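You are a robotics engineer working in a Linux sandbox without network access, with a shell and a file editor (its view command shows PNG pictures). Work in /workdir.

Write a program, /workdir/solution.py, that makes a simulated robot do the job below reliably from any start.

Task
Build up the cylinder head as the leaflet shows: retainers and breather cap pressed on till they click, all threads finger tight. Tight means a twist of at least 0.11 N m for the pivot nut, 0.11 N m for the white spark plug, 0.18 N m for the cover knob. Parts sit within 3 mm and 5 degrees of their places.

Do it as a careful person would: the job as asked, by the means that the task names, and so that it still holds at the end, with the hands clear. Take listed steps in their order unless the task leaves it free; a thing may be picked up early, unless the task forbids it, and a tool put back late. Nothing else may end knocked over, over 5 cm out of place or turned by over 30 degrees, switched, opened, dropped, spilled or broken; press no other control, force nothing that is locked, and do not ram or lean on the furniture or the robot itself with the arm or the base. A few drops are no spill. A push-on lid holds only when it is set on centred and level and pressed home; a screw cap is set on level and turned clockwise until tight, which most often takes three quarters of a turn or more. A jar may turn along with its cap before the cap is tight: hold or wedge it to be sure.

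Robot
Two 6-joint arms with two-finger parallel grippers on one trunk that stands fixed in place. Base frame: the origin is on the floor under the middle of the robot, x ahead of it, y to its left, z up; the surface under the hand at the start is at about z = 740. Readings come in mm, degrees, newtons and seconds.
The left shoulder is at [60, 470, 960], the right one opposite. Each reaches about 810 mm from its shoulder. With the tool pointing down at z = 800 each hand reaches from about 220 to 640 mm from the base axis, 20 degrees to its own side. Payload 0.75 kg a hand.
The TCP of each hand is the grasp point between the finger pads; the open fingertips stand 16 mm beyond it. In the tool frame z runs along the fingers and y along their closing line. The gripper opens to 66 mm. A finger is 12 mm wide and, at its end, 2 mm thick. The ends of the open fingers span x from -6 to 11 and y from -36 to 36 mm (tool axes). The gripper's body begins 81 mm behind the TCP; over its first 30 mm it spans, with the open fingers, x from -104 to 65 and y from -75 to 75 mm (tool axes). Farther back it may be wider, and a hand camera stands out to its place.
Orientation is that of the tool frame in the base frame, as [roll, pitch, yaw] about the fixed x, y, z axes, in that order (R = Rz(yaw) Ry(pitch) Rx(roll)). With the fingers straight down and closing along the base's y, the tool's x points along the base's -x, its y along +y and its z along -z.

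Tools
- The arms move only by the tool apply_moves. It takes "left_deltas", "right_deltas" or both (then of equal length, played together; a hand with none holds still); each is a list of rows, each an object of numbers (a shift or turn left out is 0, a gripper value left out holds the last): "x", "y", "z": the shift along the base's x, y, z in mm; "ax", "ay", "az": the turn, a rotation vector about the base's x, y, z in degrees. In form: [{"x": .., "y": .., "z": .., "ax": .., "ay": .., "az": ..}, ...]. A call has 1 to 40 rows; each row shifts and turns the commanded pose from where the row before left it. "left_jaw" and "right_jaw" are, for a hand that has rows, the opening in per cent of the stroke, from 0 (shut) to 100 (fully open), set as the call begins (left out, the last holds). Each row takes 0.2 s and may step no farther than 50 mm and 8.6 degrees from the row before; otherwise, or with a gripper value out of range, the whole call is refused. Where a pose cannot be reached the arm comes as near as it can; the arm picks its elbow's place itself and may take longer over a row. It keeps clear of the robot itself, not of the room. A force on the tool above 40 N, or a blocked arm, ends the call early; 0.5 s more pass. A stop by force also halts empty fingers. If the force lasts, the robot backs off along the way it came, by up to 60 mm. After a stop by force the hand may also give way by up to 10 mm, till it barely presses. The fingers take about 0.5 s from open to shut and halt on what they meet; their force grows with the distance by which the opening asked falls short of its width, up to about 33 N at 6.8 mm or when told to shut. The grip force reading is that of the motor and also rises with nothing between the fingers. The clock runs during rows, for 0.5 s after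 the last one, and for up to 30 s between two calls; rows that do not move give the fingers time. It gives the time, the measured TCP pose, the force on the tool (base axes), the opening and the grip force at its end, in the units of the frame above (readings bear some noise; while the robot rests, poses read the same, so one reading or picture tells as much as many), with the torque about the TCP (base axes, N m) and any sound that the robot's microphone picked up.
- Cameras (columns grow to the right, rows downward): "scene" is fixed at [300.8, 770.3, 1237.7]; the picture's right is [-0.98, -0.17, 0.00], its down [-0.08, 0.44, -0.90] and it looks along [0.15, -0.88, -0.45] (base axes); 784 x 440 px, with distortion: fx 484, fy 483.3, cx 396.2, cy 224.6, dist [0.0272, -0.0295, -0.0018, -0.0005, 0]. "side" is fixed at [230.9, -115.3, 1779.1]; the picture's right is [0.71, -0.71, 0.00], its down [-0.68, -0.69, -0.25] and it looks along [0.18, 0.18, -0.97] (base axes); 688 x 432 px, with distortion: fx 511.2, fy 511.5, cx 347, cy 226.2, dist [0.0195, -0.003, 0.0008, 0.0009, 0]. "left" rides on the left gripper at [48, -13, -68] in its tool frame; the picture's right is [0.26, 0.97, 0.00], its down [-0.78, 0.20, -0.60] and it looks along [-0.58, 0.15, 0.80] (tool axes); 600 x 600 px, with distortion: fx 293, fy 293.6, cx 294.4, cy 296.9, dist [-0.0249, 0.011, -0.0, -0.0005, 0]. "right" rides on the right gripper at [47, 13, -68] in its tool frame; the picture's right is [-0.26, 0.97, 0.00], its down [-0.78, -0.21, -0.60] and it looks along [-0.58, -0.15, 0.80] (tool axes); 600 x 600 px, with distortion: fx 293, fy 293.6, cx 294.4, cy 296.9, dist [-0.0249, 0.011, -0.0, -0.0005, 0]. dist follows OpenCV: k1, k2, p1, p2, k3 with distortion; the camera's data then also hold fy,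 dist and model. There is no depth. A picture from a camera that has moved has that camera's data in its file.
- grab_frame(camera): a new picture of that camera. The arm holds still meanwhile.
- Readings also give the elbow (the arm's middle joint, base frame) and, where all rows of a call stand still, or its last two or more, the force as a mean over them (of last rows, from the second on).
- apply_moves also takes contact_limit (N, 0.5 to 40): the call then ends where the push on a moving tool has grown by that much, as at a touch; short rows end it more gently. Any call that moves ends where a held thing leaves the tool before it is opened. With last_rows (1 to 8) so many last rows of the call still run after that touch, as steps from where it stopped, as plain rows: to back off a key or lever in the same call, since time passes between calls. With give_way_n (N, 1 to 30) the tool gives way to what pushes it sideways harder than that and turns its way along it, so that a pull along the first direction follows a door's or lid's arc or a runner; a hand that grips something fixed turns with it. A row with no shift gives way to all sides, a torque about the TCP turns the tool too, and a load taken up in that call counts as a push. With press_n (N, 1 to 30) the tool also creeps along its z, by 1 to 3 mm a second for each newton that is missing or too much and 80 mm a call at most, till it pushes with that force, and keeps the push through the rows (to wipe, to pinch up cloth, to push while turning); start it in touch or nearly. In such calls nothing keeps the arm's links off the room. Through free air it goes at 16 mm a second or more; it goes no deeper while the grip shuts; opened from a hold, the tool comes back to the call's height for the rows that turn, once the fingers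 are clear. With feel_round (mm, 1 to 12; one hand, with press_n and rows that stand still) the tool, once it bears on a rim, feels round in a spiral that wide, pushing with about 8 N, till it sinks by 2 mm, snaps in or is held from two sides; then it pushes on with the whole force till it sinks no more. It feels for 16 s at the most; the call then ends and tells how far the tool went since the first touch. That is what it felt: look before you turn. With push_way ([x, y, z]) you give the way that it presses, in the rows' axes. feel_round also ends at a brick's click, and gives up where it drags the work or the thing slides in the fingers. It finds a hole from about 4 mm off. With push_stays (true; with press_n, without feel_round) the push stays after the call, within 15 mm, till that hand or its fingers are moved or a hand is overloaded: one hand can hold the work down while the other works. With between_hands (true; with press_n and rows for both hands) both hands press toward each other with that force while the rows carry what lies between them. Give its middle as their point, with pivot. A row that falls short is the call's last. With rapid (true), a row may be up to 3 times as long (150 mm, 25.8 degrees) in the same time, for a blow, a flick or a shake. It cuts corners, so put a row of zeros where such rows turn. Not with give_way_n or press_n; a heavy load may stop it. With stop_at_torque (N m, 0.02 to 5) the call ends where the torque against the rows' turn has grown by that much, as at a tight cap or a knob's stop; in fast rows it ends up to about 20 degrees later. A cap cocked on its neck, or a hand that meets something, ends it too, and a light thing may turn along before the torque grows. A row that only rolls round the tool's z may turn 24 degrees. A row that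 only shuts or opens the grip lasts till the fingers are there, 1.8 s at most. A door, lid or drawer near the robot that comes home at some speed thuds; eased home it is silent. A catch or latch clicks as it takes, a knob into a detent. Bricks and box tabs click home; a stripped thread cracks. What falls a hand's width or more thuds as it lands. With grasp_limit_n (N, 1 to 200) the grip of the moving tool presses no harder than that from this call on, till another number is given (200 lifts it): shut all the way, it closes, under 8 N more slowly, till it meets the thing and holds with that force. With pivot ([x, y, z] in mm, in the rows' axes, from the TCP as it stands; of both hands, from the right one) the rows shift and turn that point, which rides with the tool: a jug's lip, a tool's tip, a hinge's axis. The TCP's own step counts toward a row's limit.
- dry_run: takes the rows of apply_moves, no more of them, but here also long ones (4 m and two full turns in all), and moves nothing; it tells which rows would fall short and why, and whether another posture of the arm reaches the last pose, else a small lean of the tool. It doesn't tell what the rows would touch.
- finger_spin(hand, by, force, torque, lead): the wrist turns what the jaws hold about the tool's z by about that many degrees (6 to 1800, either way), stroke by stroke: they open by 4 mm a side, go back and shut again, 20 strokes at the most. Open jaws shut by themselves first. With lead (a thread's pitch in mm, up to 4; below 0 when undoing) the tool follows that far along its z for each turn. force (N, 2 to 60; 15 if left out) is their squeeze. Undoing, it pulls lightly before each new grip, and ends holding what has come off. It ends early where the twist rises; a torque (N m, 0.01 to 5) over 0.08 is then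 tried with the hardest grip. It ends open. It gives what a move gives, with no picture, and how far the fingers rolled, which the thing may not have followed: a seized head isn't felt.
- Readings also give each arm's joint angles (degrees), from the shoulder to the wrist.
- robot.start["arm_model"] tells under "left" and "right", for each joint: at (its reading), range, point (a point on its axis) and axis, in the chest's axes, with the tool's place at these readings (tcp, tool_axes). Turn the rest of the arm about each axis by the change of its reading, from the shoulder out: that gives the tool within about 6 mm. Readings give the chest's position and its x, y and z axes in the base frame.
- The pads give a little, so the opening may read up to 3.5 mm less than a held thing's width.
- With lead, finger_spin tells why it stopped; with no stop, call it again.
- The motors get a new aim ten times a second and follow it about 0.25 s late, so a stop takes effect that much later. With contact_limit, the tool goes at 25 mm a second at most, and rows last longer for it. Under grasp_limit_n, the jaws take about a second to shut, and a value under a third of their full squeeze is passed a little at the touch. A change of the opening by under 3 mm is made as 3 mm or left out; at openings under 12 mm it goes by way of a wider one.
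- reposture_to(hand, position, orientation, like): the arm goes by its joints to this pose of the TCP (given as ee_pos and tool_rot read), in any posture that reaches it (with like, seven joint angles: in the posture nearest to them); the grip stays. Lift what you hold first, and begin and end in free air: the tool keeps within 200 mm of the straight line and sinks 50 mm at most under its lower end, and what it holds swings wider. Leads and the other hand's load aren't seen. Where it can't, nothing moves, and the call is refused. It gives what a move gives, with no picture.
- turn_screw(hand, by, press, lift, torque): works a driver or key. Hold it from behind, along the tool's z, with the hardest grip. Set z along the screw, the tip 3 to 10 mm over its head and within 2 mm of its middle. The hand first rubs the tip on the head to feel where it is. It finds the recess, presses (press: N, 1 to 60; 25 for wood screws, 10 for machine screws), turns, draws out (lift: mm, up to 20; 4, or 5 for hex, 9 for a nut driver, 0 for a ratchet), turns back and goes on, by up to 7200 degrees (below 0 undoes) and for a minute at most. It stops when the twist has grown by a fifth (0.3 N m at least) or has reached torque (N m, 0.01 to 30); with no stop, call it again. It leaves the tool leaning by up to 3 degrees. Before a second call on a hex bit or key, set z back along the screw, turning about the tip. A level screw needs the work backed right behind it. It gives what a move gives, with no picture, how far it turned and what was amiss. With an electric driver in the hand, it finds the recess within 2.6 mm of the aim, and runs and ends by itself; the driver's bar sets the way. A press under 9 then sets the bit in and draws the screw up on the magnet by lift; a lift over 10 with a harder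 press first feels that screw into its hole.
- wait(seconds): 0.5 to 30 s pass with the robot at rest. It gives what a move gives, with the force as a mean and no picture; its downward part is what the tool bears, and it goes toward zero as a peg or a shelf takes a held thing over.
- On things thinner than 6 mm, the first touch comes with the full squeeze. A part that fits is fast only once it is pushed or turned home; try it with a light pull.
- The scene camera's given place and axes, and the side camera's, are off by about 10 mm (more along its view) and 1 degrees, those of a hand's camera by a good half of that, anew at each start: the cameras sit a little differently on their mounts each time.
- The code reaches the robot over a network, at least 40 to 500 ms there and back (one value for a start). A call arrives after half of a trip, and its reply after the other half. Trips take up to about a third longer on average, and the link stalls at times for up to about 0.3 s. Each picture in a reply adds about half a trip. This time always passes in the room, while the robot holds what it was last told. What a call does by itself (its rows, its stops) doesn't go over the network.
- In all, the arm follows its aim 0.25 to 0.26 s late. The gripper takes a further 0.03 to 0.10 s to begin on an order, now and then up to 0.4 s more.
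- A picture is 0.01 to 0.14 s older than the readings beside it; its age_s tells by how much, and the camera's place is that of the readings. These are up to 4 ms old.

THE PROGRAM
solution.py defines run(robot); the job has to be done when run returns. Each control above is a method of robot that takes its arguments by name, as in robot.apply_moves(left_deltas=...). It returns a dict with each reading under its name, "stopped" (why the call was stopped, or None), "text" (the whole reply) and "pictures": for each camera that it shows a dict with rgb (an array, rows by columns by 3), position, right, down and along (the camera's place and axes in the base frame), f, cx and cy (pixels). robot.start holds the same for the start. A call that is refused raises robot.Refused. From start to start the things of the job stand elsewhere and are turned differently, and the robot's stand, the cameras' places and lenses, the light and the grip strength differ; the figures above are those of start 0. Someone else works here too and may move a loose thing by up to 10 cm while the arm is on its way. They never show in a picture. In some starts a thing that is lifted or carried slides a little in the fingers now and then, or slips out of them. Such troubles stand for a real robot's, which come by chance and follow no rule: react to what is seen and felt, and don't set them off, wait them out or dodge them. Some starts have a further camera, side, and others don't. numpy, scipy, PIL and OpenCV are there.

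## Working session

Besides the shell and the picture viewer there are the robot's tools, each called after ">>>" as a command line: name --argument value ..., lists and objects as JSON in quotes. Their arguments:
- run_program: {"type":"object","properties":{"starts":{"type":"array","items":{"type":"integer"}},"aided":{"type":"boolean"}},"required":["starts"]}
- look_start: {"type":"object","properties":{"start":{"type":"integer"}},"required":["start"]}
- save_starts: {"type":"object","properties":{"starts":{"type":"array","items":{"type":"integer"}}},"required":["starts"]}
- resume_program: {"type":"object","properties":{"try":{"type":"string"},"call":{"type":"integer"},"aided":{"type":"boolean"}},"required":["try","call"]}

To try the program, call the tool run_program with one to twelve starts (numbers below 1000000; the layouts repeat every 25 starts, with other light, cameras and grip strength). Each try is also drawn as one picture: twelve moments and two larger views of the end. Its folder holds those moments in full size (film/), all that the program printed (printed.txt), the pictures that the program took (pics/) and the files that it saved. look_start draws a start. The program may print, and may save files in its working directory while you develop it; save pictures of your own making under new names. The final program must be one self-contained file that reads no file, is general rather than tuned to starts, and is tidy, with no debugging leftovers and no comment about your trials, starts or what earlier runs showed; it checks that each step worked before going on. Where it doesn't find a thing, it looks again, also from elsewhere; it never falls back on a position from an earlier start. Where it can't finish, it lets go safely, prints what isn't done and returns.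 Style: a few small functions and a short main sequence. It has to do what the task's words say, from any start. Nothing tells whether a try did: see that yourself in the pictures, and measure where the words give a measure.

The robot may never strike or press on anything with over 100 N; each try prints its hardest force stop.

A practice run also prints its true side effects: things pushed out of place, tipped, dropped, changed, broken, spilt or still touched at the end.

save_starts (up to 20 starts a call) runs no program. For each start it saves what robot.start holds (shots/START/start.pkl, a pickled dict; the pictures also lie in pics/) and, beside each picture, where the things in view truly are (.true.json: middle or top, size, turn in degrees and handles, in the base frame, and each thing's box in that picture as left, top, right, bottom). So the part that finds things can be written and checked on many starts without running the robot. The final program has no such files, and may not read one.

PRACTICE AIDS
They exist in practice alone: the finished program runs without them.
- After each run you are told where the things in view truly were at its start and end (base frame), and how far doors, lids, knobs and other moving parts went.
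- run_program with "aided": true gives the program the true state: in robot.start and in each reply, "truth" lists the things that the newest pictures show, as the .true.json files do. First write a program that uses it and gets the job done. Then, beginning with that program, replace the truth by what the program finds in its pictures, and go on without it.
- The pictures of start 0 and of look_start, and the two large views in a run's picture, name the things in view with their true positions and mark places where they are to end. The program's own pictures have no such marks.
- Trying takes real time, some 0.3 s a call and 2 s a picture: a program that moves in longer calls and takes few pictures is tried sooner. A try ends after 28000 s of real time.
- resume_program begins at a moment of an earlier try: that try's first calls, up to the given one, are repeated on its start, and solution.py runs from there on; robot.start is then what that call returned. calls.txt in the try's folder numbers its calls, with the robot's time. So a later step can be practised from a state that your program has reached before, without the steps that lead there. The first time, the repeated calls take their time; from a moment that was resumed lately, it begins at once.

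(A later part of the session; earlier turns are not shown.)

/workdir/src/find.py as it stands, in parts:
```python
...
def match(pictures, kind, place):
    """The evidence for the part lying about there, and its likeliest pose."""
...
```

>>> run_program --starts '[75,76,77,80,84,86,88,98]' --aided true

```text
start 75: the program ran to its end; ended at 465 s after 229 calls; force stops 0; side effects: none; picture: runs/026_start75/film.png
truly, at the start (base frame, mm): valve spring middle [377.0, 51.0, 761.0], turned 42.0 degrees; push rod middle [585.0, 150.0, 797.0], turned -90.0 degrees; rocker arm middle [531.0, 201.0, 757.0], turned 89.0 degrees; valve spring middle [347.0, -70.0, 761.0], turned -115.0 degrees; push rod middle [585.0, 200.0, 797.0], turned -90.0 degrees; rocker arm middle [489.0, 112.0, 757.0], turned 104.0 degrees; cork gasket middle [430.0, -165.0, 760.0], turned -90.0 degrees; rocker cover middle [414.0, -323.0, 783.0], turned -71.0 degrees; spring retainer middle [525.0, 166.0, 754.0], turned 105.0 degrees; pivot nut middle [433.0, 325.0, 757.0], turned 11.0 degrees; spring retainer middle [622.0, 161.0, 754.0], turned 93.0 degrees; pivot nut middle [336.0, 242.0, 757.0], turned -148.0 degrees; white spark plug middle [636.0, -130.0, 761.0], turned 70.0 degrees; cover knob middle [545.0, -220.0, 759.0], turned -65.0 degrees; breather cap middle [625.0, -234.0, 759.0], turned -119.0 degrees; cylinder head middle [505.0, 0.0, 824.0], turned -90.0 degrees
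truly, at the end (base frame, mm): valve spring middle [474.0, 43.0, 857.0], turned 86.0 degrees; push rod middle [554.0, 173.0, 797.0], turned -88.0 degrees; rocker arm middle [498.0, 223.0, 757.0], turned 92.0 degrees; valve spring middle [476.0, 3.0, 857.0], turned 36.0 degrees; push rod middle [550.0, 224.0, 797.0], turned -85.0 degrees; rocker arm middle [459.0, 132.0, 757.0], turned 106.0 degrees; cork gasket middle [411.0, -147.0, 760.0], turned -88.0 degrees; rocker cover middle [402.0, -305.0, 783.0], turned -68.0 degrees; spring retainer middle [474.0, 42.0, 872.0], turned 114.0 degrees; pivot nut middle [395.0, 343.0, 757.0], turned 14.0 degrees; spring retainer middle [590.0, 187.0, 754.0], turned 95.0 degrees; pivot nut middle [301.0, 256.0, 757.0], turned -145.0 degrees; white spark plug middle [615.0, -103.0, 761.0], turned 72.0 degrees; cover knob middle [528.0, -198.0, 759.0], turned -69.0 degrees; breather cap middle [610.0, -207.0, 759.0], turned -106.0 degrees
valve spring: a pose is out of reach
spring retainer: there is no free way
spring retainer: there is no free way
spring retainer: there is no free way
spring retainer: there is no free way
spring retainer: there is no free way
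spring retainer: there is no free way
spring retainer: there is no free way
spring retainer: there is no free way
spring retainer: there is no free way
spring retainer: there is no free way
spring retainer: there is no free way
not done ['retainer', 'rod', 'rod', 'arm', 'arm', 'nut', 'nut', 'plug', 'gasket', 'cover', 'knob', 'cap']

start 76: the program ran to its end; ended at 694 s after 247 calls; force stops 0; side effects: none; picture: runs/026_start76/film.png
truly, at the start (base frame, mm): valve spring middle [342.0, -79.0, 761.0], turned -61.0 degrees; push rod middle [535.0, 0.0, 797.0], turned -90.0 degrees; rocker arm middle [480.0, 33.0, 757.0], turned -19.0 degrees; valve spring middle [383.0, 8.0, 761.0], turned 124.0 degrees; push rod middle [535.0, 50.0, 797.0], turned -90.0 degrees; rocker arm middle [574.0, -28.0, 757.0], turned -156.0 degrees; cork gasket middle [380.0, -315.0, 760.0], turned -90.0 degrees; rocker cover middle [503.0, -463.0, 783.0], turned 162.0 degrees; spring retainer middle [348.0, -178.0, 754.0], turned -79.0 degrees; pivot nut middle [416.0, 175.0, 757.0], turned -73.0 degrees; spring retainer middle [472.0, -38.0, 754.0], turned 139.0 degrees; pivot nut middle [360.0, 220.0, 750.0], turned -87.0 degrees; white spark plug middle [514.0, -264.0, 761.0], turned -52.0 degrees; cover knob middle [581.0, -227.0, 755.0], turned -4.0 degrees; breather cap middle [454.0, -262.0, 759.0], turned -102.0 degrees; cylinder head middle [455.0, -150.0, 824.0], turned -90.0 degrees
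truly, at the end (base frame, mm): valve spring middle [421.0, -191.0, 857.0], turned -61.0 degrees; push rod middle [509.0, -22.0, 797.0], turned -91.0 degrees; rocker arm middle [454.0, 12.0, 757.0], turned -20.0 degrees; valve spring middle [422.0, -151.0, 857.0], turned 73.0 degrees; push rod middle [510.0, 28.0, 797.0], turned -91.0 degrees; rocker arm middle [547.0, -50.0, 757.0], turned -157.0 degrees; cork gasket middle [349.0, -334.0, 760.0], turned -91.0 degrees; rocker cover middle [470.0, -484.0, 783.0], turned 161.0 degrees; spring retainer middle [423.0, -151.0, 872.0], turned -77.0 degrees; pivot nut middle [393.0, 155.0, 757.0], turned -74.0 degrees; spring retainer middle [445.0, -59.0, 754.0], turned 138.0 degrees; pivot nut middle [361.0, 218.0, 746.0], turned -86.0 degrees; white spark plug middle [483.0, -285.0, 761.0], turned -53.0 degrees; cover knob middle [549.0, -248.0, 755.0], turned 26.0 degrees; breather cap middle [424.0, -282.0, 760.0], turned -103.0 degrees; cylinder head middle [426.0, -171.0, 824.0], turned -91.0 degrees
spring retainer: the spring retainer is not where it was
spring retainer: the spring retainer is not where it was
spring retainer: the spring retainer is not where it was
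spring retainer: the spring retainer is not where it was
spring retainer: it is unclear how the spring retainer lies
spring retainer: there is no free way
spring retainer: the spring retainer is not where it was
spring retainer: there is no free way
spring retainer: the spring retainer is not where it was
spring retainer: there is no free way
spring retainer: there is no free way
spring retainer: there is no free way
spring retainer: there is no free way
spring retainer: there is no free way
spring retainer: there is no free way
not done ['retainer', 'rod', 'rod', 'arm', 'arm', 'nut', 'nut', 'plug', 'gasket', 'cover', 'knob', 'cap']

start 77: the program ran to its end; ended at 1521 s after 1027 calls; force stops 0; side effects: none; picture: runs/026_start77/film.png
truly, at the start (base frame, mm): valve spring middle [291.0, -74.0, 761.0], turned -88.0 degrees; push rod middle [535.0, -50.0, 797.0], turned -90.0 degrees; rocker arm middle [308.0, -217.0, 757.0], turned 149.0 degrees; valve spring middle [330.0, 0.0, 761.0], turned -90.0 degrees; push rod middle [535.0, 0.0, 797.0], turned -90.0 degrees; rocker arm middle [485.0, 1.0, 757.0], turned 177.0 degrees; cork gasket middle [380.0, -365.0, 760.0], turned -90.0 degrees; rocker cover middle [473.0, -508.0, 783.0], turned -73.0 degrees; spring retainer middle [437.0, -49.0, 754.0], turned 28.0 degrees; pivot nut middle [328.0, 151.0, 757.0], turned 143.0 degrees; spring retainer middle [439.0, -90.0, 754.0], turned -21.0 degrees; pivot nut middle [362.0, 159.0, 757.0], turned -85.0 degrees; white spark plug middle [597.0, -358.0, 750.0], turned -14.0 degrees; cover knob middle [590.0, -274.0, 755.0], turned -8.0 degrees; breather cap middle [580.0, -147.0, 759.0], turned -73.0 degrees; cylinder head middle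 [455.0, -200.0, 824.0], turned -90.0 degrees
truly, at the end (base frame, mm): valve spring middle [429.0, -186.0, 857.0], turned -120.0 degrees; push rod middle [474.0, -185.0, 835.0], turned -107.0 degrees; rocker arm middle [452.0, -186.0, 885.0], turned -91.0 degrees; valve spring middle [430.0, -225.0, 857.0], turned -124.0 degrees; push rod middle [475.0, -225.0, 835.0], turned 23.0 degrees; rocker arm middle [453.0, -225.0, 885.0], turned -88.0 degrees; cork gasket middle [451.0, -205.0, 850.0], turned 91.0 degrees; rocker cover middle [450.0, -205.0, 885.0], turned -89.0 degrees; spring retainer middle [429.0, -226.0, 872.0], turned 4.0 degrees; pivot nut middle [450.0, -185.0, 895.0], turned 98.0 degrees; spring retainer middle [428.0, -186.0, 872.0], turned -85.0 degrees; white spark plug middle [379.0, -207.0, 870.0], turned 62.0 degrees; cover knob middle [451.0, -205.0, 898.0], turned 115.0 degrees; breather cap middle [478.0, -205.0, 920.0], turned -41.0 degrees; cylinder head middle [433.0, -206.0, 824.0], turned -89.0 degrees; engine job board middle [405.0, -204.0, 760.0], turned -89.0 degrees
pivot nut: stopped in row 11 (right hand): the held thing left the tool; the commanded pose is now the measured one
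pivot nut: stopped in row 12 (right hand): the held thing left the tool; the commanded pose is now the measured one
pivot nut: stopped in row 3 (right hand): the held thing left the tool; the commanded pose is now the measured one
pivot nut: stopped in row 13 (right hand): the held thing left the tool; the commanded pose is now the measured one
spark plug: the spark plug does not go in
gasket: the fingers did not close on the gasket
gasket: stopped in row 2 (right hand): the held thing left the tool; the commanded pose is now the measured one
gasket: the fingers did not close on the gasket
gasket: the gasket does not sit right
cover knob: the cover knob is not where it was
cover knob: the cover knob is not where it was
not done []

start 80: the program ran to its end; ended at 1122 s after 1173 calls; force stops 1, the hardest at 40 N; side effects: none; picture: runs/026_start80/film.png
truly, at the start (base frame, mm): valve spring middle [294.0, -51.0, 761.0], turned -25.0 degrees; push rod middle [535.0, 0.0, 797.0], turned -90.0 degrees; rocker arm middle [408.0, -35.0, 757.0], turned -64.0 degrees; valve spring middle [407.0, 13.0, 761.0], turned 41.0 degrees; push rod middle [535.0, 50.0, 797.0], turned -90.0 degrees; rocker arm middle [503.0, 31.0, 757.0], turned -169.0 degrees; cork gasket middle [380.0, -315.0, 760.0], turned -90.0 degrees; rocker cover middle [486.0, -468.0, 783.0], turned -97.0 degrees; spring retainer middle [294.0, -180.0, 754.0], turned -38.0 degrees; pivot nut middle [418.0, 123.0, 757.0], turned -176.0 degrees; spring retainer middle [370.0, 69.0, 754.0], turned 6.0 degrees; pivot nut middle [403.0, 156.0, 757.0], turned 140.0 degrees; white spark plug middle [608.0, -311.0, 750.0], turned -25.0 degrees; cover knob middle [570.0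, -155.0, 753.0], turned 123.0 degrees; breather cap middle [499.0, -318.0, 759.0], turned 45.0 degrees; cylinder head middle [455.0, -150.0, 824.0], turned -90.0 degrees
truly, at the end (base frame, mm): valve spring middle [295.0, -50.0, 761.0], turned -25.0 degrees; push rod middle [536.0, 1.0, 797.0], turned -90.0 degrees; rocker arm middle [409.0, -34.0, 757.0], turned -64.0 degrees; valve spring middle [338.0, -213.0, 761.0], turned 169.0 degrees; push rod middle [536.0, 51.0, 797.0], turned -90.0 degrees; rocker arm middle [505.0, 32.0, 757.0], turned -169.0 degrees; cork gasket middle [381.0, -314.0, 760.0], turned -90.0 degrees; rocker cover middle [487.0, -467.0, 783.0], turned -97.0 degrees; spring retainer middle [295.0, -179.0, 754.0], turned -38.0 degrees; pivot nut middle [419.0, 124.0, 757.0], turned -176.0 degrees; spring retainer middle [371.0, 70.0, 754.0], turned 6.0 degrees; pivot nut middle [404.0, 157.0, 757.0], turned 140.0 degrees; white spark plug middle [608.0, -311.0, 750.0], turned -25.0 degrees; cover knob middle [572.0, -154.0, 753.0], turned 118.0 degrees; breather cap middle [503.0, -316.0, 760.0], turned 30.0 degrees; cylinder head middle [458.0, -148.0, 824.0], turned -90.0 degrees
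valve spring: the valve spring does not go in
valve spring: the valve spring does not go in
valve spring: the valve spring can't be put there as it is held
valve spring: the valve spring does not go in
valve spring: the valve spring does not go in
valve spring: the valve spring can't be put there as it is held
valve spring: the valve spring does not go in
valve spring: the valve spring does not go in
valve spring: the valve spring does not go in
valve spring: the valve spring does not go in
valve spring: stopped in row 5 (right hand): the force on the tool passed its limit at 40 N (the readings are from after the stop); the commanded pose is now the measured one
not done ['spring', 'spring', 'retainer', 'retainer', 'rod', 'rod', 'arm', 'arm', 'nut', 'nut', 'plug', 'gasket', 'cover', 'knob', 'cap']

start 84: the program ran to its end; ended at 935 s after 650 calls; force stops 1, the hardest at 40 N; side effects: none; picture: runs/026_start84/film.png
truly, at the start (base frame, mm): valve spring middle [308.0, 81.0, 761.0], turned -2.0 degrees; push rod middle [535.0, 100.0, 797.0], turned -90.0 degrees; rocker arm middle [460.0, 89.0, 757.0], turned 11.0 degrees; valve spring middle [564.0, 75.0, 761.0], turned -135.0 degrees; push rod middle [535.0, 150.0, 797.0], turned -90.0 degrees; rocker arm middle [392.0, 100.0, 757.0], turned 159.0 degrees; cork gasket middle [380.0, -215.0, 760.0], turned -90.0 degrees; rocker cover middle [421.0, -353.0, 783.0], turned 167.0 degrees; spring retainer middle [375.0, 160.0, 754.0], turned 115.0 degrees; pivot nut middle [321.0, 290.0, 757.0], turned 126.0 degrees; spring retainer middle [345.0, -39.0, 754.0], turned 12.0 degrees; pivot nut middle [536.0, 211.0, 757.0], turned -52.0 degrees; white spark plug middle [508.0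, -266.0, 761.0], turned 176.0 degrees; cover knob middle [603.0, -208.0, 749.0], turned 18.0 degrees; breather cap middle [562.0, -150.0, 759.0], turned 58.0 degrees; cylinder head middle [455.0, -50.0, 824.0], turned -90.0 degrees
truly, at the end (base frame, mm): valve spring middle [446.0, -24.0, 857.0], turned -59.0 degrees; push rod middle [492.0, -23.0, 835.0], turned -30.0 degrees; rocker arm middle [455.0, 94.0, 757.0], turned 11.0 degrees; valve spring middle [447.0, -64.0, 857.0], turned -149.0 degrees; push rod middle [459.0, 280.0, 754.0], turned 2.0 degrees; rocker arm middle [387.0, 105.0, 757.0], turned 159.0 degrees; cork gasket middle [377.0, -210.0, 760.0], turned -90.0 degrees; rocker cover middle [419.0, -348.0, 783.0], turned 168.0 degrees; spring retainer middle [446.0, -23.0, 872.0], turned 77.0 degrees; pivot nut middle [315.0, 295.0, 757.0], turned 127.0 degrees; spring retainer middle [447.0, -63.0, 872.0], turned 0.0 degrees; pivot nut middle [530.0, 217.0, 757.0], turned -51.0 degrees; white spark plug middle [506.0, -261.0, 761.0], turned 176.0 degrees; cover knob middle [603.0, -208.0, 749.0], turned 18.0 degrees; breather cap middle [561.0, -146.0, 760.0], turned -29.0 degrees
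push rod: stopped in row 5 (left hand): the force on the tool passed its limit at 40 N (the readings are from after the stop); the commanded pose is now the measured one
push rod: the push rod can't be put there as it is held
push rod: there is no free way
push rod: the push rod can't be put there as it is held
push rod: the push rod does not go in
push rod: there is no free way
push rod: no hand can take the push rod
push rod: the push rod is not where it was
push rod: the push rod is not where it was
push rod: the push rod is not where it was
push rod: the fingers did not close on the push rod
push rod: the push rod is not where it was
push rod: the push rod is not where it was
not done ['rod', 'arm', 'arm', 'nut', 'nut', 'plug', 'gasket', 'cover', 'knob', 'cap']

start 86: the program ran to its end; ended at 1417 s after 682 calls; force stops 0; side effects: none; picture: runs/026_start86/film.png
truly, at the start (base frame, mm): valve spring middle [299.0, -95.0, 761.0], turned -171.0 degrees; push rod middle [485.0, -50.0, 797.0], turned -90.0 degrees; rocker arm middle [372.0, -14.0, 757.0], turned 74.0 degrees; valve spring middle [473.0, -83.0, 761.0], turned 131.0 degrees; push rod middle [485.0, 0.0, 797.0], turned -90.0 degrees; rocker arm middle [443.0, 9.0, 757.0], turned 38.0 degrees; cork gasket middle [330.0, -365.0, 760.0], turned -90.0 degrees; rocker cover middle [474.0, -520.0, 783.0], turned 115.0 degrees; spring retainer middle [340.0, -79.0, 754.0], turned 22.0 degrees; pivot nut middle [387.0, 147.0, 757.0], turned 45.0 degrees; spring retainer middle [287.0, -249.0, 754.0], turned -178.0 degrees; pivot nut middle [362.0, 66.0, 757.0], turned 84.0 degrees; white spark plug middle [550.0, -207.0, 750.0], turned 48.0 degrees; cover knob middle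 [550.0, -351.0, 749.0], turned 15.0 degrees; breather cap middle [426.0, -408.0, 759.0], turned -53.0 degrees; cylinder head middle [405.0, -200.0, 824.0], turned -90.0 degrees
truly, at the end (base frame, mm): valve spring middle [402.0, -179.0, 857.0], turned -167.0 degrees; push rod middle [448.0, -179.0, 835.0], turned -113.0 degrees; rocker arm middle [426.0, -219.0, 885.0], turned -91.0 degrees; valve spring middle [402.0, -219.0, 857.0], turned 72.0 degrees; push rod middle [448.0, -219.0, 835.0], turned -114.0 degrees; rocker arm middle [426.0, -179.0, 885.0], turned -91.0 degrees; cork gasket middle [424.0, -199.0, 850.0], turned -90.0 degrees; rocker cover middle [424.0, -199.0, 885.0], turned -90.0 degrees; spring retainer middle [402.0, -219.0, 872.0], turned -34.0 degrees; pivot nut middle [424.0, -179.0, 895.0], turned -38.0 degrees; spring retainer middle [402.0, -179.0, 872.0], turned 141.0 degrees; pivot nut middle [424.0, -219.0, 895.0], turned 53.0 degrees; white spark plug middle [352.0, -199.0, 870.0], turned -45.0 degrees; cover knob middle [424.0, -199.0, 898.0], turned 97.0 degrees; breather cap middle [452.0, -199.0, 920.0], turned -47.0 degrees; cylinder head middle [406.0, -199.0, 824.0], turned -90.0 degrees
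spark plug: the fingers did not close on the spark plug
spark plug: the fingers did not close on the spark plug
spark plug: it is unclear how the spark plug lies
gasket: the fingers did not close on the gasket
not done []

start 88: the program ran to its end; ended at 979 s after 747 calls; force stops 0; side effects: none; picture: runs/026_start88/film.png
truly, at the start (base frame, mm): valve spring middle [301.0, 190.0, 761.0], turned -31.0 degrees; push rod middle [535.0, 200.0, 797.0], turned -90.0 degrees; rocker arm middle [319.0, 79.0, 757.0], turned -129.0 degrees; valve spring middle [481.0, 214.0, 761.0], turned -46.0 degrees; push rod middle [535.0, 250.0, 797.0], turned -90.0 degrees; rocker arm middle [459.0, 250.0, 757.0], turned -90.0 degrees; cork gasket middle [380.0, -115.0, 760.0], turned -90.0 degrees; rocker cover middle [393.0, -263.0, 783.0], turned 140.0 degrees; spring retainer middle [572.0, 192.0, 754.0], turned -140.0 degrees; pivot nut middle [353.0, 367.0, 757.0], turned -179.0 degrees; spring retainer middle [412.0, 206.0, 754.0], turned -126.0 degrees; pivot nut middle [419.0, 442.0, 747.0], turned -144.0 degrees; white spark plug middle [607.0, -124.0, 750.0], turned -27.0 degrees; cover knob middle [620.0, 83.0, 749.0], turned -6.0 degrees; breather cap middle [480.0, -165.0, 759.0], turned 167.0 degrees; cylinder head middle [455.0, 50.0, 824.0], turned -90.0 degrees
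truly, at the end (base frame, mm): valve spring middle [451.0, 30.0, 857.0], turned -91.0 degrees; push rod middle [497.0, 70.0, 835.0], turned -110.0 degrees; rocker arm middle [475.0, 70.0, 885.0], turned -84.0 degrees; valve spring middle [451.0, 69.0, 857.0], turned -2.0 degrees; push rod middle [497.0, 30.0, 835.0], turned -126.0 degrees; rocker arm middle [475.0, 30.0, 885.0], turned -89.0 degrees; cork gasket middle [380.0, -115.0, 760.0], turned -90.0 degrees; rocker cover middle [393.0, -263.0, 783.0], turned 140.0 degrees; spring retainer middle [451.0, 30.0, 872.0], turned -154.0 degrees; pivot nut middle [473.0, 70.0, 895.0], turned 98.0 degrees; spring retainer middle [451.0, 70.0, 872.0], turned -144.0 degrees; pivot nut middle [419.0, 442.0, 747.0], turned -144.0 degrees; white spark plug middle [607.0, -124.0, 750.0], turned -27.0 degrees; cover knob middle [620.0, 83.0, 749.0], turned -6.0 degrees; breather cap middle [477.0, -167.0, 760.0], turned -143.0 degrees; blue t-shirt middle [676.0, -466.0, 790.0], its own corners (two of the hem, then the upper outer ends) [[719.0, -367.0, 746.0], [701.0, -399.0, 745.0], [637.0, -369.0, 774.0], [651.0, -369.0, 748.0]], the middle of its top edge [655.0, -525.0, 822.0], 12% lying open
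spring retainer: the spring retainer does not go in
pivot nut: the pivot nut is not where it was
pivot nut: the pivot nut is not where it was
pivot nut: the pivot nut is not where it was
pivot nut: the fingers did not close on the pivot nut
pivot nut: the fingers did not close on the pivot nut
pivot nut: the fingers did not close on the pivot nut
pivot nut: the fingers did not close on the pivot nut
pivot nut: the fingers did not close on the pivot nut
pivot nut: the fingers did not close on the pivot nut
pivot nut: the fingers did not close on the pivot nut
pivot nut: the fingers did not close on the pivot nut
not done ['nut', 'plug', 'gasket', 'cover', 'knob', 'cap']

start 98: the program ran to its end; ended at 1860 s after 1360 calls; force stops 2, the hardest at 40 N; side effects: none; picture: runs/026_start98/film.png
truly, at the start (base frame, mm): valve spring middle [307.0, 124.0, 761.0], turned 26.0 degrees; push rod middle [535.0, 200.0, 797.0], turned -90.0 degrees; rocker arm middle [459.0, 200.0, 757.0], turned -90.0 degrees; valve spring middle [401.0, 259.0, 761.0], turned 112.0 degrees; push rod middle [535.0, 250.0, 797.0], turned -90.0 degrees; rocker arm middle [597.0, 272.0, 749.0], turned -88.0 degrees; cork gasket middle [380.0, -115.0, 760.0], turned -90.0 degrees; rocker cover middle [341.0, -234.0, 783.0], turned 7.0 degrees; spring retainer middle [388.0, 162.0, 754.0], turned -105.0 degrees; pivot nut middle [352.0, 296.0, 757.0], turned -47.0 degrees; spring retainer middle [304.0, 10.0, 754.0], turned 31.0 degrees; pivot nut middle [362.0, 378.0, 757.0], turned -173.0 degrees; white spark plug middle [610.0, -174.0, 750.0], turned -42.0 degrees; cover knob middle [478.0, -85.0, 759.0], turned 82.0 degrees; breather cap middle [574.0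, 77.0, 759.0], turned -172.0 degrees; cylinder head middle [455.0, 50.0, 824.0], turned -90.0 degrees
truly, at the end (base frame, mm): valve spring middle [435.0, 47.0, 857.0], turned 163.0 degrees; push rod middle [480.0, 87.0, 835.0], turned -111.0 degrees; rocker arm middle [458.0, 87.0, 885.0], turned -90.0 degrees; valve spring middle [434.0, 86.0, 857.0], turned 128.0 degrees; push rod middle [480.0, 47.0, 835.0], turned 120.0 degrees; rocker arm middle [455.0, 48.0, 882.0], turned -119.0 degrees; cork gasket middle [456.0, 67.0, 850.0], turned -89.0 degrees; rocker cover middle [327.0, -219.0, 783.0], turned 8.0 degrees; spring retainer middle [434.0, 86.0, 872.0], turned -24.0 degrees; pivot nut middle [456.0, 46.0, 895.0], turned -170.0 degrees; spring retainer middle [434.0, 46.0, 872.0], turned 57.0 degrees; pivot nut middle [456.0, 86.0, 895.0], turned -141.0 degrees; white spark plug middle [384.0, 66.0, 870.0], turned 28.0 degrees; cover knob middle [462.0, -68.0, 759.0], turned 84.0 degrees; breather cap middle [559.0, 95.0, 760.0], turned 8.0 degrees; cylinder head middle [438.0, 66.0, 824.0], turned -89.0 degrees
valve spring: the valve spring can't be put there as it is held
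push rod: stopped in row 4 (left hand): the force on the tool passed its limit at 40 N (the readings are from after the stop); the commanded pose is now the measured one
push rod: stopped in row 3 (left hand): the force on the tool passed its limit at 40 N (the readings are from after the stop); the commanded pose is now the measured one
push rod: there is no free way
push rod: there is no free way
rocker arm: a pose is out of reach
rocker arm: the rocker arm can't be put there as it is held
rocker arm: a pose is out of reach
rocker arm: the rocker arm can't be put there as it is held
rocker arm: the rocker arm does not go in
rocker arm: the rocker arm can't be put there as it is held
gasket: the gasket does not sit right
gasket: the fingers did not close on the gasket
gasket: the fingers did not close on the gasket
gasket: the fingers did not close on the gasket
gasket: the fingers did not close on the gasket
gasket: the fingers did not close on the gasket
gasket: the hand does not come free
gasket: the hand does not come free
gasket: the fingers did not close on the gasket
gasket: the hand does not come free
gasket: the hand does not come free
not done ['gasket', 'cover', 'knob', 'cap']
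```

```bash
cd /workdir; cat tools/lv.py; grep -h END runs/026*/log.txt | cut -c1-60; python3 tools/lv.py 026_start75 | cut -c1-200 | head -80
```

```text
"""lv.py run [from to]: compact log; runs of gauge/near lines are folded"""
import sys,re
a,b=(int(sys.argv[2]),int(sys.argv[3])) if len(sys.argv)>3 else (25,10**9)
buf=[]
def flush():
    if buf:
        l=buf[-1];e=re.search(r'err (\[.*?\])',l);t=re.search(r'tilt (\d+)$',l);p=re.search(r'(miss )?\[.*?\]',l)
        print(f"{buf[0].split()[0]}-{l.split()[0]} {l.split()[1]} x{len(buf)}{' SLID'*sum('SLID' in x for x in buf)} {l.split()[2]} {p.group(0)} err {e.group(1) if e else ''} tt {t.group(1) if t else ''}");buf.clear()
for l in open(f'/workdir/runs/{sys.argv[1]}/log.txt'):
    l=l.rstrip();w=l.split()
    if not w or not w[0].isdigit(): print(l[:200]);continue
    if not a<=int(w[0])<=b: continue
    if w[1] in('gauge','near'):
        if buf and buf[-1].split()[1]!=w[1]: flush()
        buf.append(l)
    else: flush();print(re.sub(r'\s+',' ',l)[:170])
flush()
229 END t=465 real=901 not done: ['retainer', 'rod', 'rod', 
247 END t=694 real=1130 not done: ['retainer', 'rod', 'rod',
1027 END t=1521 real=3360 not done: []
1173 END t=1122 real=2846 not done: ['spring', 'spring', 're
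650 END t=935 real=1824 not done: ['rod', 'arm', 'arm', 'nut
682 END t=1417 real=2679 not done: []
747 END t=979 real=1955 not done: ['nut', 'plug', 'gasket', 
1360 END t=1860 real=4040 not done: ['gasket', 'cover', 'kno
36 draw [ 8.2 28.3 140.5] roll -85.7 F [20.6, -25.5, -4.0] T [0.34, 0.17, 0.08] gap 7.4 [-10.5 8.4 0.3]
37 draw [ -9.8 43.6 140.4] roll -90.9 F [18.9, -24.8, -3.5] T [0.35, 0.2, 0.11] gap 7.4 [-28.6 23.7 0.1]
41 drawn [-28.1 22.4 -0.1] 1.92
60 survey
60 spring [-127.2 51.7 21. ] tilt 180.0 yaw 81 0.51
60 spring [-157.1 -70.8 0. ] tilt 0.0 yaw 38 0.43
60 retainer [ 20.5 166.4 6.7] tilt 180.0 yaw -20 0.49
60 retainer [117.5 161.3 7.2] tilt 175.9 yaw -87 0.24
60 arm [ 28.3 201.3 -0. ] tilt 0.0 yaw 179 0.61
60 arm [-13.4 112.3 -0. ] tilt 0.0 yaw -167 0.52
60 nut [-71.6 326.1 0.1] tilt 0.0 yaw -109 0.44
60 nut [-169.2 242.7 0. ] tilt 0.0 yaw 153 0.20
60 plug [ 235.6 -426.9 3.1] tilt 91.6 yaw 86 0.05
60 gasket [ -74.6 -165.8 8.1] tilt 0.0 yaw 0 0.35
60 cover [ -90.5 -324.8 0.9] tilt 1.0 yaw 20 0.37
60 knob [ 76.7 -231.3 3.9] tilt 81.4 yaw -14 0.29
60 cap [ 111.5 -229.1 9. ] tilt 90.0 yaw -31 0.43
60 == spring#0 placed=False t=138 real=318 cpu=63
60 plan spring left cost 7 lean 9 w 19 gap 31.0 final True tilt 9
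63 confirm [-126.9 51.2 0. ] tilt 0.0 yaw -120 0.58 |true [-126.5 51.7 11. ] err [-0.4 -0.5 -0.5] yaw 135 tilt 0
65-67 near x2 1.00 miss [-0.7  0.3 -0.3] err [-0.8 -0.  -0.5] tt 0
70-88 gauge x10 SLID 0.93 [-3.8 20.9 99.4] err [-1.4  0.4  1.9] tt 7
92 inspect 1.00 True [-3.8 21.1 96.3] tilt 0.2 yaw -15 |true [ -3.9 20.2 107. ] err [ 0.1 0.9 -0.2] yaw 176 tilt 0
92 == spring#1 placed=False t=196 real=439 cpu=68
92 plan spring left cost 8 lean 18 w 19 gap 31.0 final True tilt 18
94 confirm [-156.2 -70.5 0. ] tilt 0.0 yaw 81 0.59 |true [-157.8 -68.8 11. ] err [ 1.7 -1.7 -0.5] yaw -23 tilt 0
96-98 near x2 1.00 miss [ 1.4 -0.7  0.3] err [ 2.  -2.  -0.5] tt 0
101-107 gauge x4 SLID 0.89 [ -2.3 -21.3 125.3] err [-0.5 -0.2  0.7] tt 2
107 caught [ -3.7 -21.8 138.2] roll -23.4 F [0.6, -2.0, 3.5] T [0.11, 0.04, -0.06] gap 17.9 [ -2.3 -21.3 125.3]
109-113 gauge x3 SLID 1.00 [ -8.9 -16.2 125.9] err [-2.4  2.   3.2] tt 5
113 !! SETBACK spring a pose is out of reach F [9.9, -11.2, -8.1] T [-0.44, -0.36, -0.12] gap 17.9
115 == spring#1 placed=False t=224 real=494 cpu=72
119-123 gauge x3 SLID 1.00 [-81.  147.3   7.3] err [-4.8  2.6  5.7] tt 6
126 aside [-81.3 147. 7.5] tilt 7.5 yaw -29 0.59 |true [-77.5 145.3 12. ] err [-5. 2.3 5.9] yaw -10 tilt 6
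126 == spring#1 placed=False t=238 real=522 cpu=73
126 plan spring left cost 9 lean 18 w 19 gap 31.0 final True tilt 13
128 confirm [-81.5 146.5 0. ] tilt 0.0 yaw 152 0.58 |true [-79.4 146.4 11. ] err [-2. 0.1 -0.5] yaw -10 tilt 0
130-132 near x2 1.00 miss [-1.3  0.1 -1.1] err [-1.8  0.2 -0.5] tt 0
135-153 gauge x10 0.83 [ -4.1 -19.4  98.7] err [ 0.1  0.4 -0.8] tt 5
157 inspect 0.88 True [ -3.9 -19.4 95.2] tilt 0.3 yaw -30 |true [ -4. -19.8 107. ] err [ 0.1 0.3 -1.3] yaw 126 tilt 0
157 == retainer#2 placed=False t=279 real=596 cpu=80
157 plan retainer left cost 6 lean 9 w 20 gap 32.4 final True tilt 9
159 confirm [ 20.8 166.7 6.7] tilt 180.0 yaw -2 0.50 |true [ 22.6 164. 4. ] err [-1.9 2.6 -0.6] yaw -162 tilt 0
161-163 near x2 0.90 miss [ 1.3 -0.3  0.3] err [-2.3  2.5 -0.6] tt 0
166-172 gauge x4 0.87 [ -4.3  20.1 127.7] err [-1.3  0.8  0.1] tt 2
172 caught [ -5.4 20.3 133.3] roll -36.6 F [-6.5, 6.9, 7.2] T [0.2, 0.2, -0.11] gap 19.9 [ -4.3 20.1 127.7]
174-180 gauge x4 0.90 [ -2.6  17.8 129.6] err [-1.4  0.6  0.9] tt 2
180 caught [ -3.5 18.1 134.7] roll -37.1 F [-1.0, 2.9, 7.7] T [0.12, 0.21, -0.08] gap 19.9 [ -2.6 17.8 129.6]
182-190 gauge x5 0.91 [ -4.6  19.8 119.5] err [-0.6  0.6 -0.2] tt 3
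194 inspect 0.90 True [ -4.1 19.9 118.8] tilt 0.6 yaw -15 |true [ -4. 19.2 123. ] err [-0.1 0.6 -0.8] yaw -157 tilt 0
194 == retainer#2 placed=True t=320 real=672 cpu=86
200 press [ -1.9 19.7 132.4] roll -55.6 F [-0.8, 5.9, 10.4] T [-0.11, -0.15, -0.06] gap 12.9 12
201 press [ -1.9 19.9 131.6] roll -55.6 F [-0.5, 5.7, 14.0] T [-0.05, -0.17, -0.01] gap 12.5 snap 17
203 == retainer#3 placed=False t=331 real=690 cpu=87
203 plan retainer left cost 48 lean 0 w 20 gap 28.85665602102193 final False tilt 14
205 confirm [117.9 161.5 7.3] tilt 175.5 yaw 36 0.52 |true [119.4 158. 4. ] err [-1.3 3.7 0. ] yaw -175 tilt 0
205 plan retainer left cost 35 lean 0 w 20 gap 32.233589913397495 final False tilt 5
207 confirm [117.4 161.3 0.9] tilt 9.5 yaw -176 0.44 |true [119.4 158. 4. ] err [-1.4 3.4 0.2] yaw -175 tilt 0
207 plan retainer left cost 14 lean 18 w 20 gap 27.306020702971352 final True tilt 9
209 confirm [118.2 161.3 7.3] tilt 174.4 yaw -158 0.49 |true [119.4 158. 4. ] err [-1.5 3.2 -0. ] yaw -175 tilt 0
209 plan retainer left cost 19 lean 18 w 20 gap 27.306020702971352 final True tilt 12
210 !! SETBACK retainer there is no free way F [-5.0, 2.5, -4.8] T [-0.09, -0.06, 0.08] gap 65.5
211 == retainer#3 placed=False t=372 real=748 cpu=106
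211 plan retainer left cost 20 lean 18 w 20 gap 27.306020702971352 final True tilt 12
211 !! SETBACK retainer there is no free way F [-3.1, 1.1, 0.4] T [-0.04, 0.09, 0.04] gap 65.5
213 == retainer#3 placed=False t=380 real=761 cpu=112
213 plan retainer left cost 22 lean 18 w 20 gap 27.306020702971352 final True tilt 12
213 !! SETBACK retainer there is no free way F [-16.0, 10.0, -1.5] T [-0.07, -0.07, 0.03] gap 65.5
215 == retainer#3 placed=False t=389 real=774 cpu=118
215 plan retainer left cost 27 lean 18 w 20 gap 27.306020702971352 final True tilt 12
215 !! SETBACK retainer there is no free way F [11.1, -6.8, 1.0] T [0.1, 0.04, -0.01] gap 65.5
216 == retainer#3 placed=False t=396 real=787 cpu=125
216 plan retainer left cost 29 lean 18 w 20 gap 27.306020702971352 final True tilt 12
216 !! SETBACK retainer there is no free way F [-12.6, 8.6, -1.1] T [0.02, -0.07, -0.02] gap 65.5
217 == retainer#3 placed=False t=404 real=804 cpu=132
217 plan retainer left cost 23 lean 18 w 20 gap 27.306020702971352 final True tilt 12
217 !! SETBACK retainer there is no free way F [-14.0, 9.4, -1.6] T [-0.02, -0.1, 0.07] gap 65.5
219 == retainer#3 placed=False t=413 real=819 cpu=139
219 plan retainer left cost 31 lean 18 w 20 gap 27.306020702971352 final True tilt 12
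219 !! SETBACK retainer there is no free way F [-11.1, 6.7, -0.9] T [-0.07, -0.05, 0.06] gap 65.5
```

```bash
cd /workdir; cat > tools/st.py <<'EOF'
"""st.py prefix: per start and part: sim seconds / steps / catches / setbacks"""
import sys,re,glob
for d in sorted(glob.glob(f'/workdir/runs/{sys.argv[1]}*'),key=lambda d:int(d.split('start')[-1])):
    R={};cur=None;t0=0;end=''
    for l in open(d+'/log.txt'):
        m=re.match(r'(\d+) (== (\w+)#(\d+).*|END) t=(\d+)',l)
        if m:
            if cur: cur[0]+=int(m[5])-t0
            t0=int(m[5])
            if m[3]: cur=R.setdefault(m[3][:3]+m[4],[0,0,0,0,m[1]]);cur[1]+=1
            else: end=l.strip()[:60]
        elif cur: cur[2]+=' caught ' in l;cur[3]+='SETBACK' in l
    print(d.split('start')[-1],' '.join(f"{k}@{v[4]}:{v[0]}"+(f"c{v[2]}" if v[2] else '')+(f"!{v[3]}" if v[3] else '') for k,v in R.items()),end)
EOF
python3 tools/st.py 026; python3 tools/lv.py 026_start80 25 330| cut -c1-150 | awk 'NR<50'
```

```text
75 spr0@60:58 spr1@92:83c1!1 ret2@157:52c2 ret3@203:134!11 229 END t=465 real=901 not done: ['retainer', 'rod', 'rod', 
76 spr0@57:46 spr1@79:30 ret2@108:248!4 ret3@199:254!11 247 END t=694 real=1130 not done: ['retainer', 'rod', 'rod',
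77 spr0@24:48 spr1@47:25 ret2@70:40c1 ret3@108:35 rod4@144:27 rod5@169:39 arm6@199:31 arm7@220:44c2 nut8@265:225!2 nut9@385:241c2!2 plu10@517:211c9!1 gas11@664:132!4 cov12@768:76c6 kno13@863:232!2 cap14@964:77 1027 END t=1521 real=3360 not done: []
80 spr0@24:1083c80!11 1173 END t=1122 real=2846 not done: ['spring', 'spring', 're
84 spr0@24:55 spr1@53:44 ret2@83:41 ret3@119:51c1 rod4@164:204c10!2 rod5@364:495c9!11 650 END t=935 real=1824 not done: ['rod', 'arm', 'arm', 'nut
86 spr0@24:60 spr1@49:43 ret2@76:53 ret3@111:45 rod4@141:59c1 rod5@181:43 arm6@209:44 arm7@232:53 nut8@261:196 nut9@336:182 plu10@407:199!3 gas11@494:73!1 cov12@541:51 kno13@572:206 cap14@652:60 682 END t=1417 real=2679 not done: []
88 spr0@24:57 spr1@50:34 ret2@81:156c14!1 ret3@266:66c4 rod4@340:47c2 rod5@395:30 arm6@416:48c2 arm7@465:37c2 nut8@502:166 nut9@585:293!11 747 END t=979 real=1955 not done: ['nut', 'plug', 'gasket', 
98 spr0@24:54 spr1@46:62!1 ret2@93:65c4 ret3@156:90c8 rod4@251:59c3 rod5@312:128c1!4 arm6@397:40c1 arm7@430:536c18!6 nut8@879:146 nut9@943:202 plu10@1046:229c7 gas11@1203:201!11 1360 END t=1860 real=4040 not done: ['gasket', 'cover', 'kno
26 confirm [-47.8 164.2 0. ] tilt 0.0 yaw 129 0.51 |true [-48. 163. 11.] err [ 0.2 1.2 -0.5] yaw 131 tilt 0
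28-30 near x2 1.00 miss [-0.2  0.2  0.6] err [ 0.1  1.  -0.5] tt 0
33-41 gauge x5 SLID 0.76 [ -4.8  21.  105. ] err [-2.4  1.3  5.5] tt 12
41 caught [ -1. 22.6 113. ] roll 55.2 F [-10.6, -8.1, 13.4] T [-0.67, 0.13, 0.16] gap 18.2 [ -4.8 21. 105. ]
43-51 gauge x5 0.81 [ -3.9  22.  105.3] err [-1.7  2.4  4.7] tt 10
51 caught [ -0.1 23.5 113.5] roll 55.6 F [-12.0, -7.5, 10.3] T [-0.42, -0.21, -0.05] gap 18.2 [ -3.9 22. 105.3]
53-57 gauge x3 1.00 [ -1.7  21.8 125. ] err [-1.9  1.9  4.5] tt 8
57 caught [ 2.1 23. 133.7] roll 55.9 F [-0.9, -0.8, 2.6] T [-0.1, 0.05, -0.01] gap 18.2 [ -1.7 21.8 125. ]
59-69 gauge x6 0.99 [ -3.1  19.8 125.4] err [-3.   2.9  7.9] tt 10
69 caught [ 2. 20.3 131.3] roll 54.7 F [-7.4, -4.5, 5.7] T [-0.02, 0.07, -0.05] gap 18.2 [ -3.1 19.8 125.4]
71-77 gauge x4 0.98 [ -4.2  21.  128. ] err [-4.1  3.4  9.5] tt 11
77 caught [ 1.7 21.1 131.6] roll 54.7 F [-8.8, -5.3, 7.7] T [-0.05, -0.06, -0.08] gap 18.2 [ -4.2 21. 128. ]
79-87 gauge x5 0.86 [ -4.7  23.1 111.3] err [-3.5  3.5  9.8] tt 10
87 caught [ 1.1 23.3 114.9] roll 54.8 F [-13.1, -9.9, 17.3] T [-0.46, 0.08, 0.21] gap 18.2 [ -4.7 23.1 111.3]
89-103 gauge x8 0.99 [ -3.8  20.2 127.2] err [-4.   3.5  9.7] tt 10
103 caught [ 1.7 20.3 131.3] roll 54.4 F [-7.8, -3.8, 7.6] T [0.04, 0.08, -0.05] gap 18.2 [ -3.8 20.2 127.2]
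105-119 gauge x8 1.00 [ -2.9  21.  128.6] err [-3.7  3.1 10.1] tt 13
119 caught [ 3. 21. 131.7] roll 52.7 F [-8.0, -2.5, 9.9] T [0.05, 0.14, -0.1] gap 18.2 [ -2.9 21. 128.6]
121-131 gauge x6 0.99 [ -4.2  20.9 128. ] err [-3.   2.8  9.5] tt 13
131 caught [ 1.7 20.9 131.7] roll 53.4 F [-11.2, -6.8, 6.6] T [0.06, -0.2, -0.03] gap 17.8 [ -4.2 20.9 128. ]
133-133 gauge x1 1.00 [ -3.7  20.5 132.6] err [-3.3  3.5 10.1] tt 13
133 !! SETBACK spring the valve spring does not go in F [2.7, 4.6, -6.1] T [0.13, -0.13, -0.01] gap 17.8
135 == spring#0 placed=False t=151 real=490 cpu=44
140-140 gauge x1 1.00 [-113.7   79.    47.4] err [-4.5  3.   7.7] tt 1
142 weak look right 0.6091954022988506
142-146 gauge x3 0.99 [-116.5   86.4    9.3] err [-5.3  3.3  8.6] tt 0
149 aside [-116.4 86.6 9.5] tilt 11.4 yaw -15 0.51 |true [-113. 84. 11.] err [-5.2 3.5 8.8] yaw 80 tilt 0
149 == spring#0 placed=False t=168 real=526 cpu=47
149 plan spring right cost 6 lean 9 w 19 gap 31.0 final True tilt 11
151 confirm [-112.6 86.1 0. ] tilt 0.0 yaw 165 0.49 |true [-112. 84. 11.] err [-0.6 2.1 -0.5] yaw 80 tilt 0
151 plan spring right cost 6 lean 9 w 19 gap 31.0 final True tilt 9
153 confirm [-111.6 85. 0. ] tilt 0.0 yaw -132 0.54 |true [-112. 84. 11.] err [ 0.4 1. -0.5] yaw 80 tilt 0
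155-157 near x2 1.00 miss [ 0.2  1.1 -0.2] err [ 0.5  1.3 -0.5] tt 0
160-174 gauge x8 SLID 0.97 [ -3.   20.9 124.5] err [ 1.2 -2.3  5. ] tt 10
174 caught [ -7.1 20.8 133.6] roll -105.3 F [0.9, 1.2, 2.5] T [-0.16, 0.0, -0.04] gap 18.2 [ -3. 20.9 124.5]
176-182 gauge x4 0.88 [ -2.4  19.9 112.7] err [ 2.8 -3.4  8.2] tt 9
182 caught [ -7.4 20.9 119.1] roll -105.7 F [-2.5, -2.3, 22.4] T [-0.15, 0.17, 0.18] gap 18.2 [ -2.4 19.9 112.7]
184-194 gauge x6 1.00 [ -4.4  17.1 111.8] err [ 2.9 -3.   7.3] tt 8
194 caught [ -9.4 18.1 118.5] roll -106.5 F [-10.8, -8.2, 17.2] T [-0.23, 0.0, -0.01] gap 18.5 [ -4.4 17.1 111.8]
196-206 gauge x6 0.97 [ -3.1  19.7 112.1] err [ 1.9 -3.8  7.6] tt 8
206 caught [ -8.2 20.5 118.8] roll -107.0 F [-0.5, -0.3, 21.1] T [-0.57, 0.37, -0.03] gap 18.2 [ -3.1 19.7 112.1]
208-216 gauge x5 0.95 [ -1.7  19.8 111.9] err [ 2.5 -3.3  7.4] tt 7
216 caught [ -6.7 20.8 118.9] roll -106.7 F [-10.4, -9.4, 16.8] T [0.04, -0.25, -0.07] gap 18.2 [ -1.7 19.8 111.9]
218-228 gauge x6 1.00 [ -3.9  16.9 110.9] err [ 2.4 -3.2  7.4] tt 6
228 caught [ -8.7 17.7 118.2] roll -108.3 F [-1.4, -0.6, 20.4] T [-0.5, 0.34, 0.02] gap 18.2 [ -3.9 16.9 110.9]
230-238 gauge x5 SLID 0.99 [ -3.3  20.8 111.9] err [ 3.1 -3.3  7.2] tt 6
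238 caught [ -7.3 20.9 118.9] roll -108.0 F [-12.5, -10.6, 18.6] T [-0.09, -0.24, -0.08] gap 18.2 [ -3.3 20.8 111.9]
240-256 gauge x9 0.88 [ -2.7  20.3 111.8] err [ 2.6 -3.3  7.2] tt 8
256 caught [ -7.6 20.9 118.8] roll -105.8 F [-0.4, -1.1, 19.5] T [-0.37, 0.02, -0.07] gap 18.2 [ -2.7 20.3 111.8]
```

```bash
cd /workdir; grep -E "^(3[0-9]|4[0-3]|16[0-9]|17[0-4]) " runs/026_start80/log.txt | cut -c1-200; python3 tools/over.py 026_start80 260 1.5 4 33 35 37 39 41 160 162 174
```

```text
30   near 1.00 miss [-0.2  0.2  0.6] |true [-48. 163.  11.] err [ 0.1  1.  -0.5] yaw 131 tilt 0
33   gauge 1.00 SLID [-49.2 160.3  39.2] tilt 10.1 yaw 28 dhold [ 0. -0.  0.] [0. 0. 0.] gap 18.5 |true [-47. 160.  46.] err [-3.9 -0.4  3.6] yaw 129 tilt 0
35   gauge 1.00  [ -1.4  17.6 142.7] tilt 0.5 yaw -15 dhold [ 0. -0. -0.] [-0.2  0.2 -0. ] gap 18.5 |true [  2.  17. 148.] err [-3.3  0.6  5.2] yaw 87 tilt 10
37   gauge 1.00  [ -4.2  19.6 130.5] tilt 1.7 yaw -15 dhold [ 0.1  0.  -0.1] [-0.3 -0.  -0. ] gap 18.5 |true [ -1.  19. 136.] err [-2.9  0.7  5. ] yaw 87 tilt 12
39   gauge 0.96  [ -2.9  20.7 120.2] tilt 1.7 yaw -15 dhold [ 0.3  0.  -0. ] [-0.3 -0.3 -0. ] gap 18.5 |true [  0.  19. 125.] err [-2.6  1.8  5.7] yaw 87 tilt 12
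41   gauge 0.76  [ -4.8  21.  105. ] tilt 2.8 yaw -15 dhold [ 0.6 -0.1  0.5] [-0.3 -0.5  0. ] gap 18.2 |true [ -2.  20. 110.] err [-2.4  1.3  5.5] yaw 86 tilt 12
41   caught [ -1.   22.6 113. ] roll 55.2 F [-10.6, -8.1, 13.4] T [-0.67, 0.13, 0.16] gap 18.2   [ -4.8  21.  105. ]
43   gauge 1.00  [ -3.2  22.5 129.5] tilt 3.7 yaw -15 dhold [ 0. -0.  0.] [0. 0. 0.] gap 18.2 |true [  0.  21. 135.] err [-2.7  1.9  5. ] yaw 86 tilt 12
160   gauge 1.00 SLID [-112.4   80.9   42.6] tilt 11.5 yaw 1 dhold [ 0. -0.  0.] [0. 0. 0.] gap 18.2 |true [-111.   80.   48.] err [-3.4  1.5  4.9] yaw 82 tilt 2
162   gauge 1.00  [  0.5  10.9 148.3] tilt 2.2 yaw 150 dhold [-0.8 -0.1  0.1] [0.1 1.  0. ] gap 18.2 |true [ -1.  13. 153.] err [ 1.2 -1.8  5.8] yaw -128 tilt 12
164   gauge 0.97  [ -1.8  19.9 133.5] tilt 0.4 yaw 150 dhold [-0.6 -0.  -0. ] [0.1 0.6 0. ] gap 18.2 |true [ -3.  22. 139.] err [ 1.3 -2.1  5. ] yaw -128 tilt 10
166   gauge 0.97  [ -2.6  20.1 132.9] tilt 0.7 yaw 150 dhold [-0.7 -0.1 -0. ] [0.1 0.6 0. ] gap 18.2 |true [ -4.  22. 138.] err [ 1.5 -1.9  5.4] yaw -128 tilt 10
168   gauge 0.99  [ -5.5  18.7 128.4] tilt 1.6 yaw 150 dhold [-0.6 -0.  -0.1] [0.2 0.2 0. ] gap 18.2 |true [ -7.  21. 134.] err [ 1.8 -2.3  4.9] yaw -128 tilt 9
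170   gauge 1.00  [ -5.2  18.9 129.9] tilt 1.3 yaw 150 dhold [-0.6 -0.  -0.1] [0.2 0.3 0. ] gap 18.2 |true [ -6.  21. 135.] err [ 1.  -2.2  5.4] yaw -128 tilt 9
172   gauge 1.00  [ -3.9  19.2 133.6] tilt 0.7 yaw 150 dhold [-0.7 -0.1  0. ] [0.1 0.6 0. ] gap 18.2 |true [ -5.  21. 139.] err [ 1.2 -1.9  5.1] yaw -128 tilt 10
174   gauge 0.97  [ -3.   20.9 124.5] tilt 1.5 yaw 150 dhold [-0.5 -0.  -0.1] [0.1 0.  0. ] gap 18.2 |true [ -4.  23. 130.] err [ 1.2 -2.3  5. ] yaw -128 tilt 10
174   caught [ -7.1  20.8 133.6] roll -105.3 F [0.9, 1.2, 2.5] T [-0.16, 0.0, -0.04] gap 18.2   [ -3.   20.9 124.5]
```

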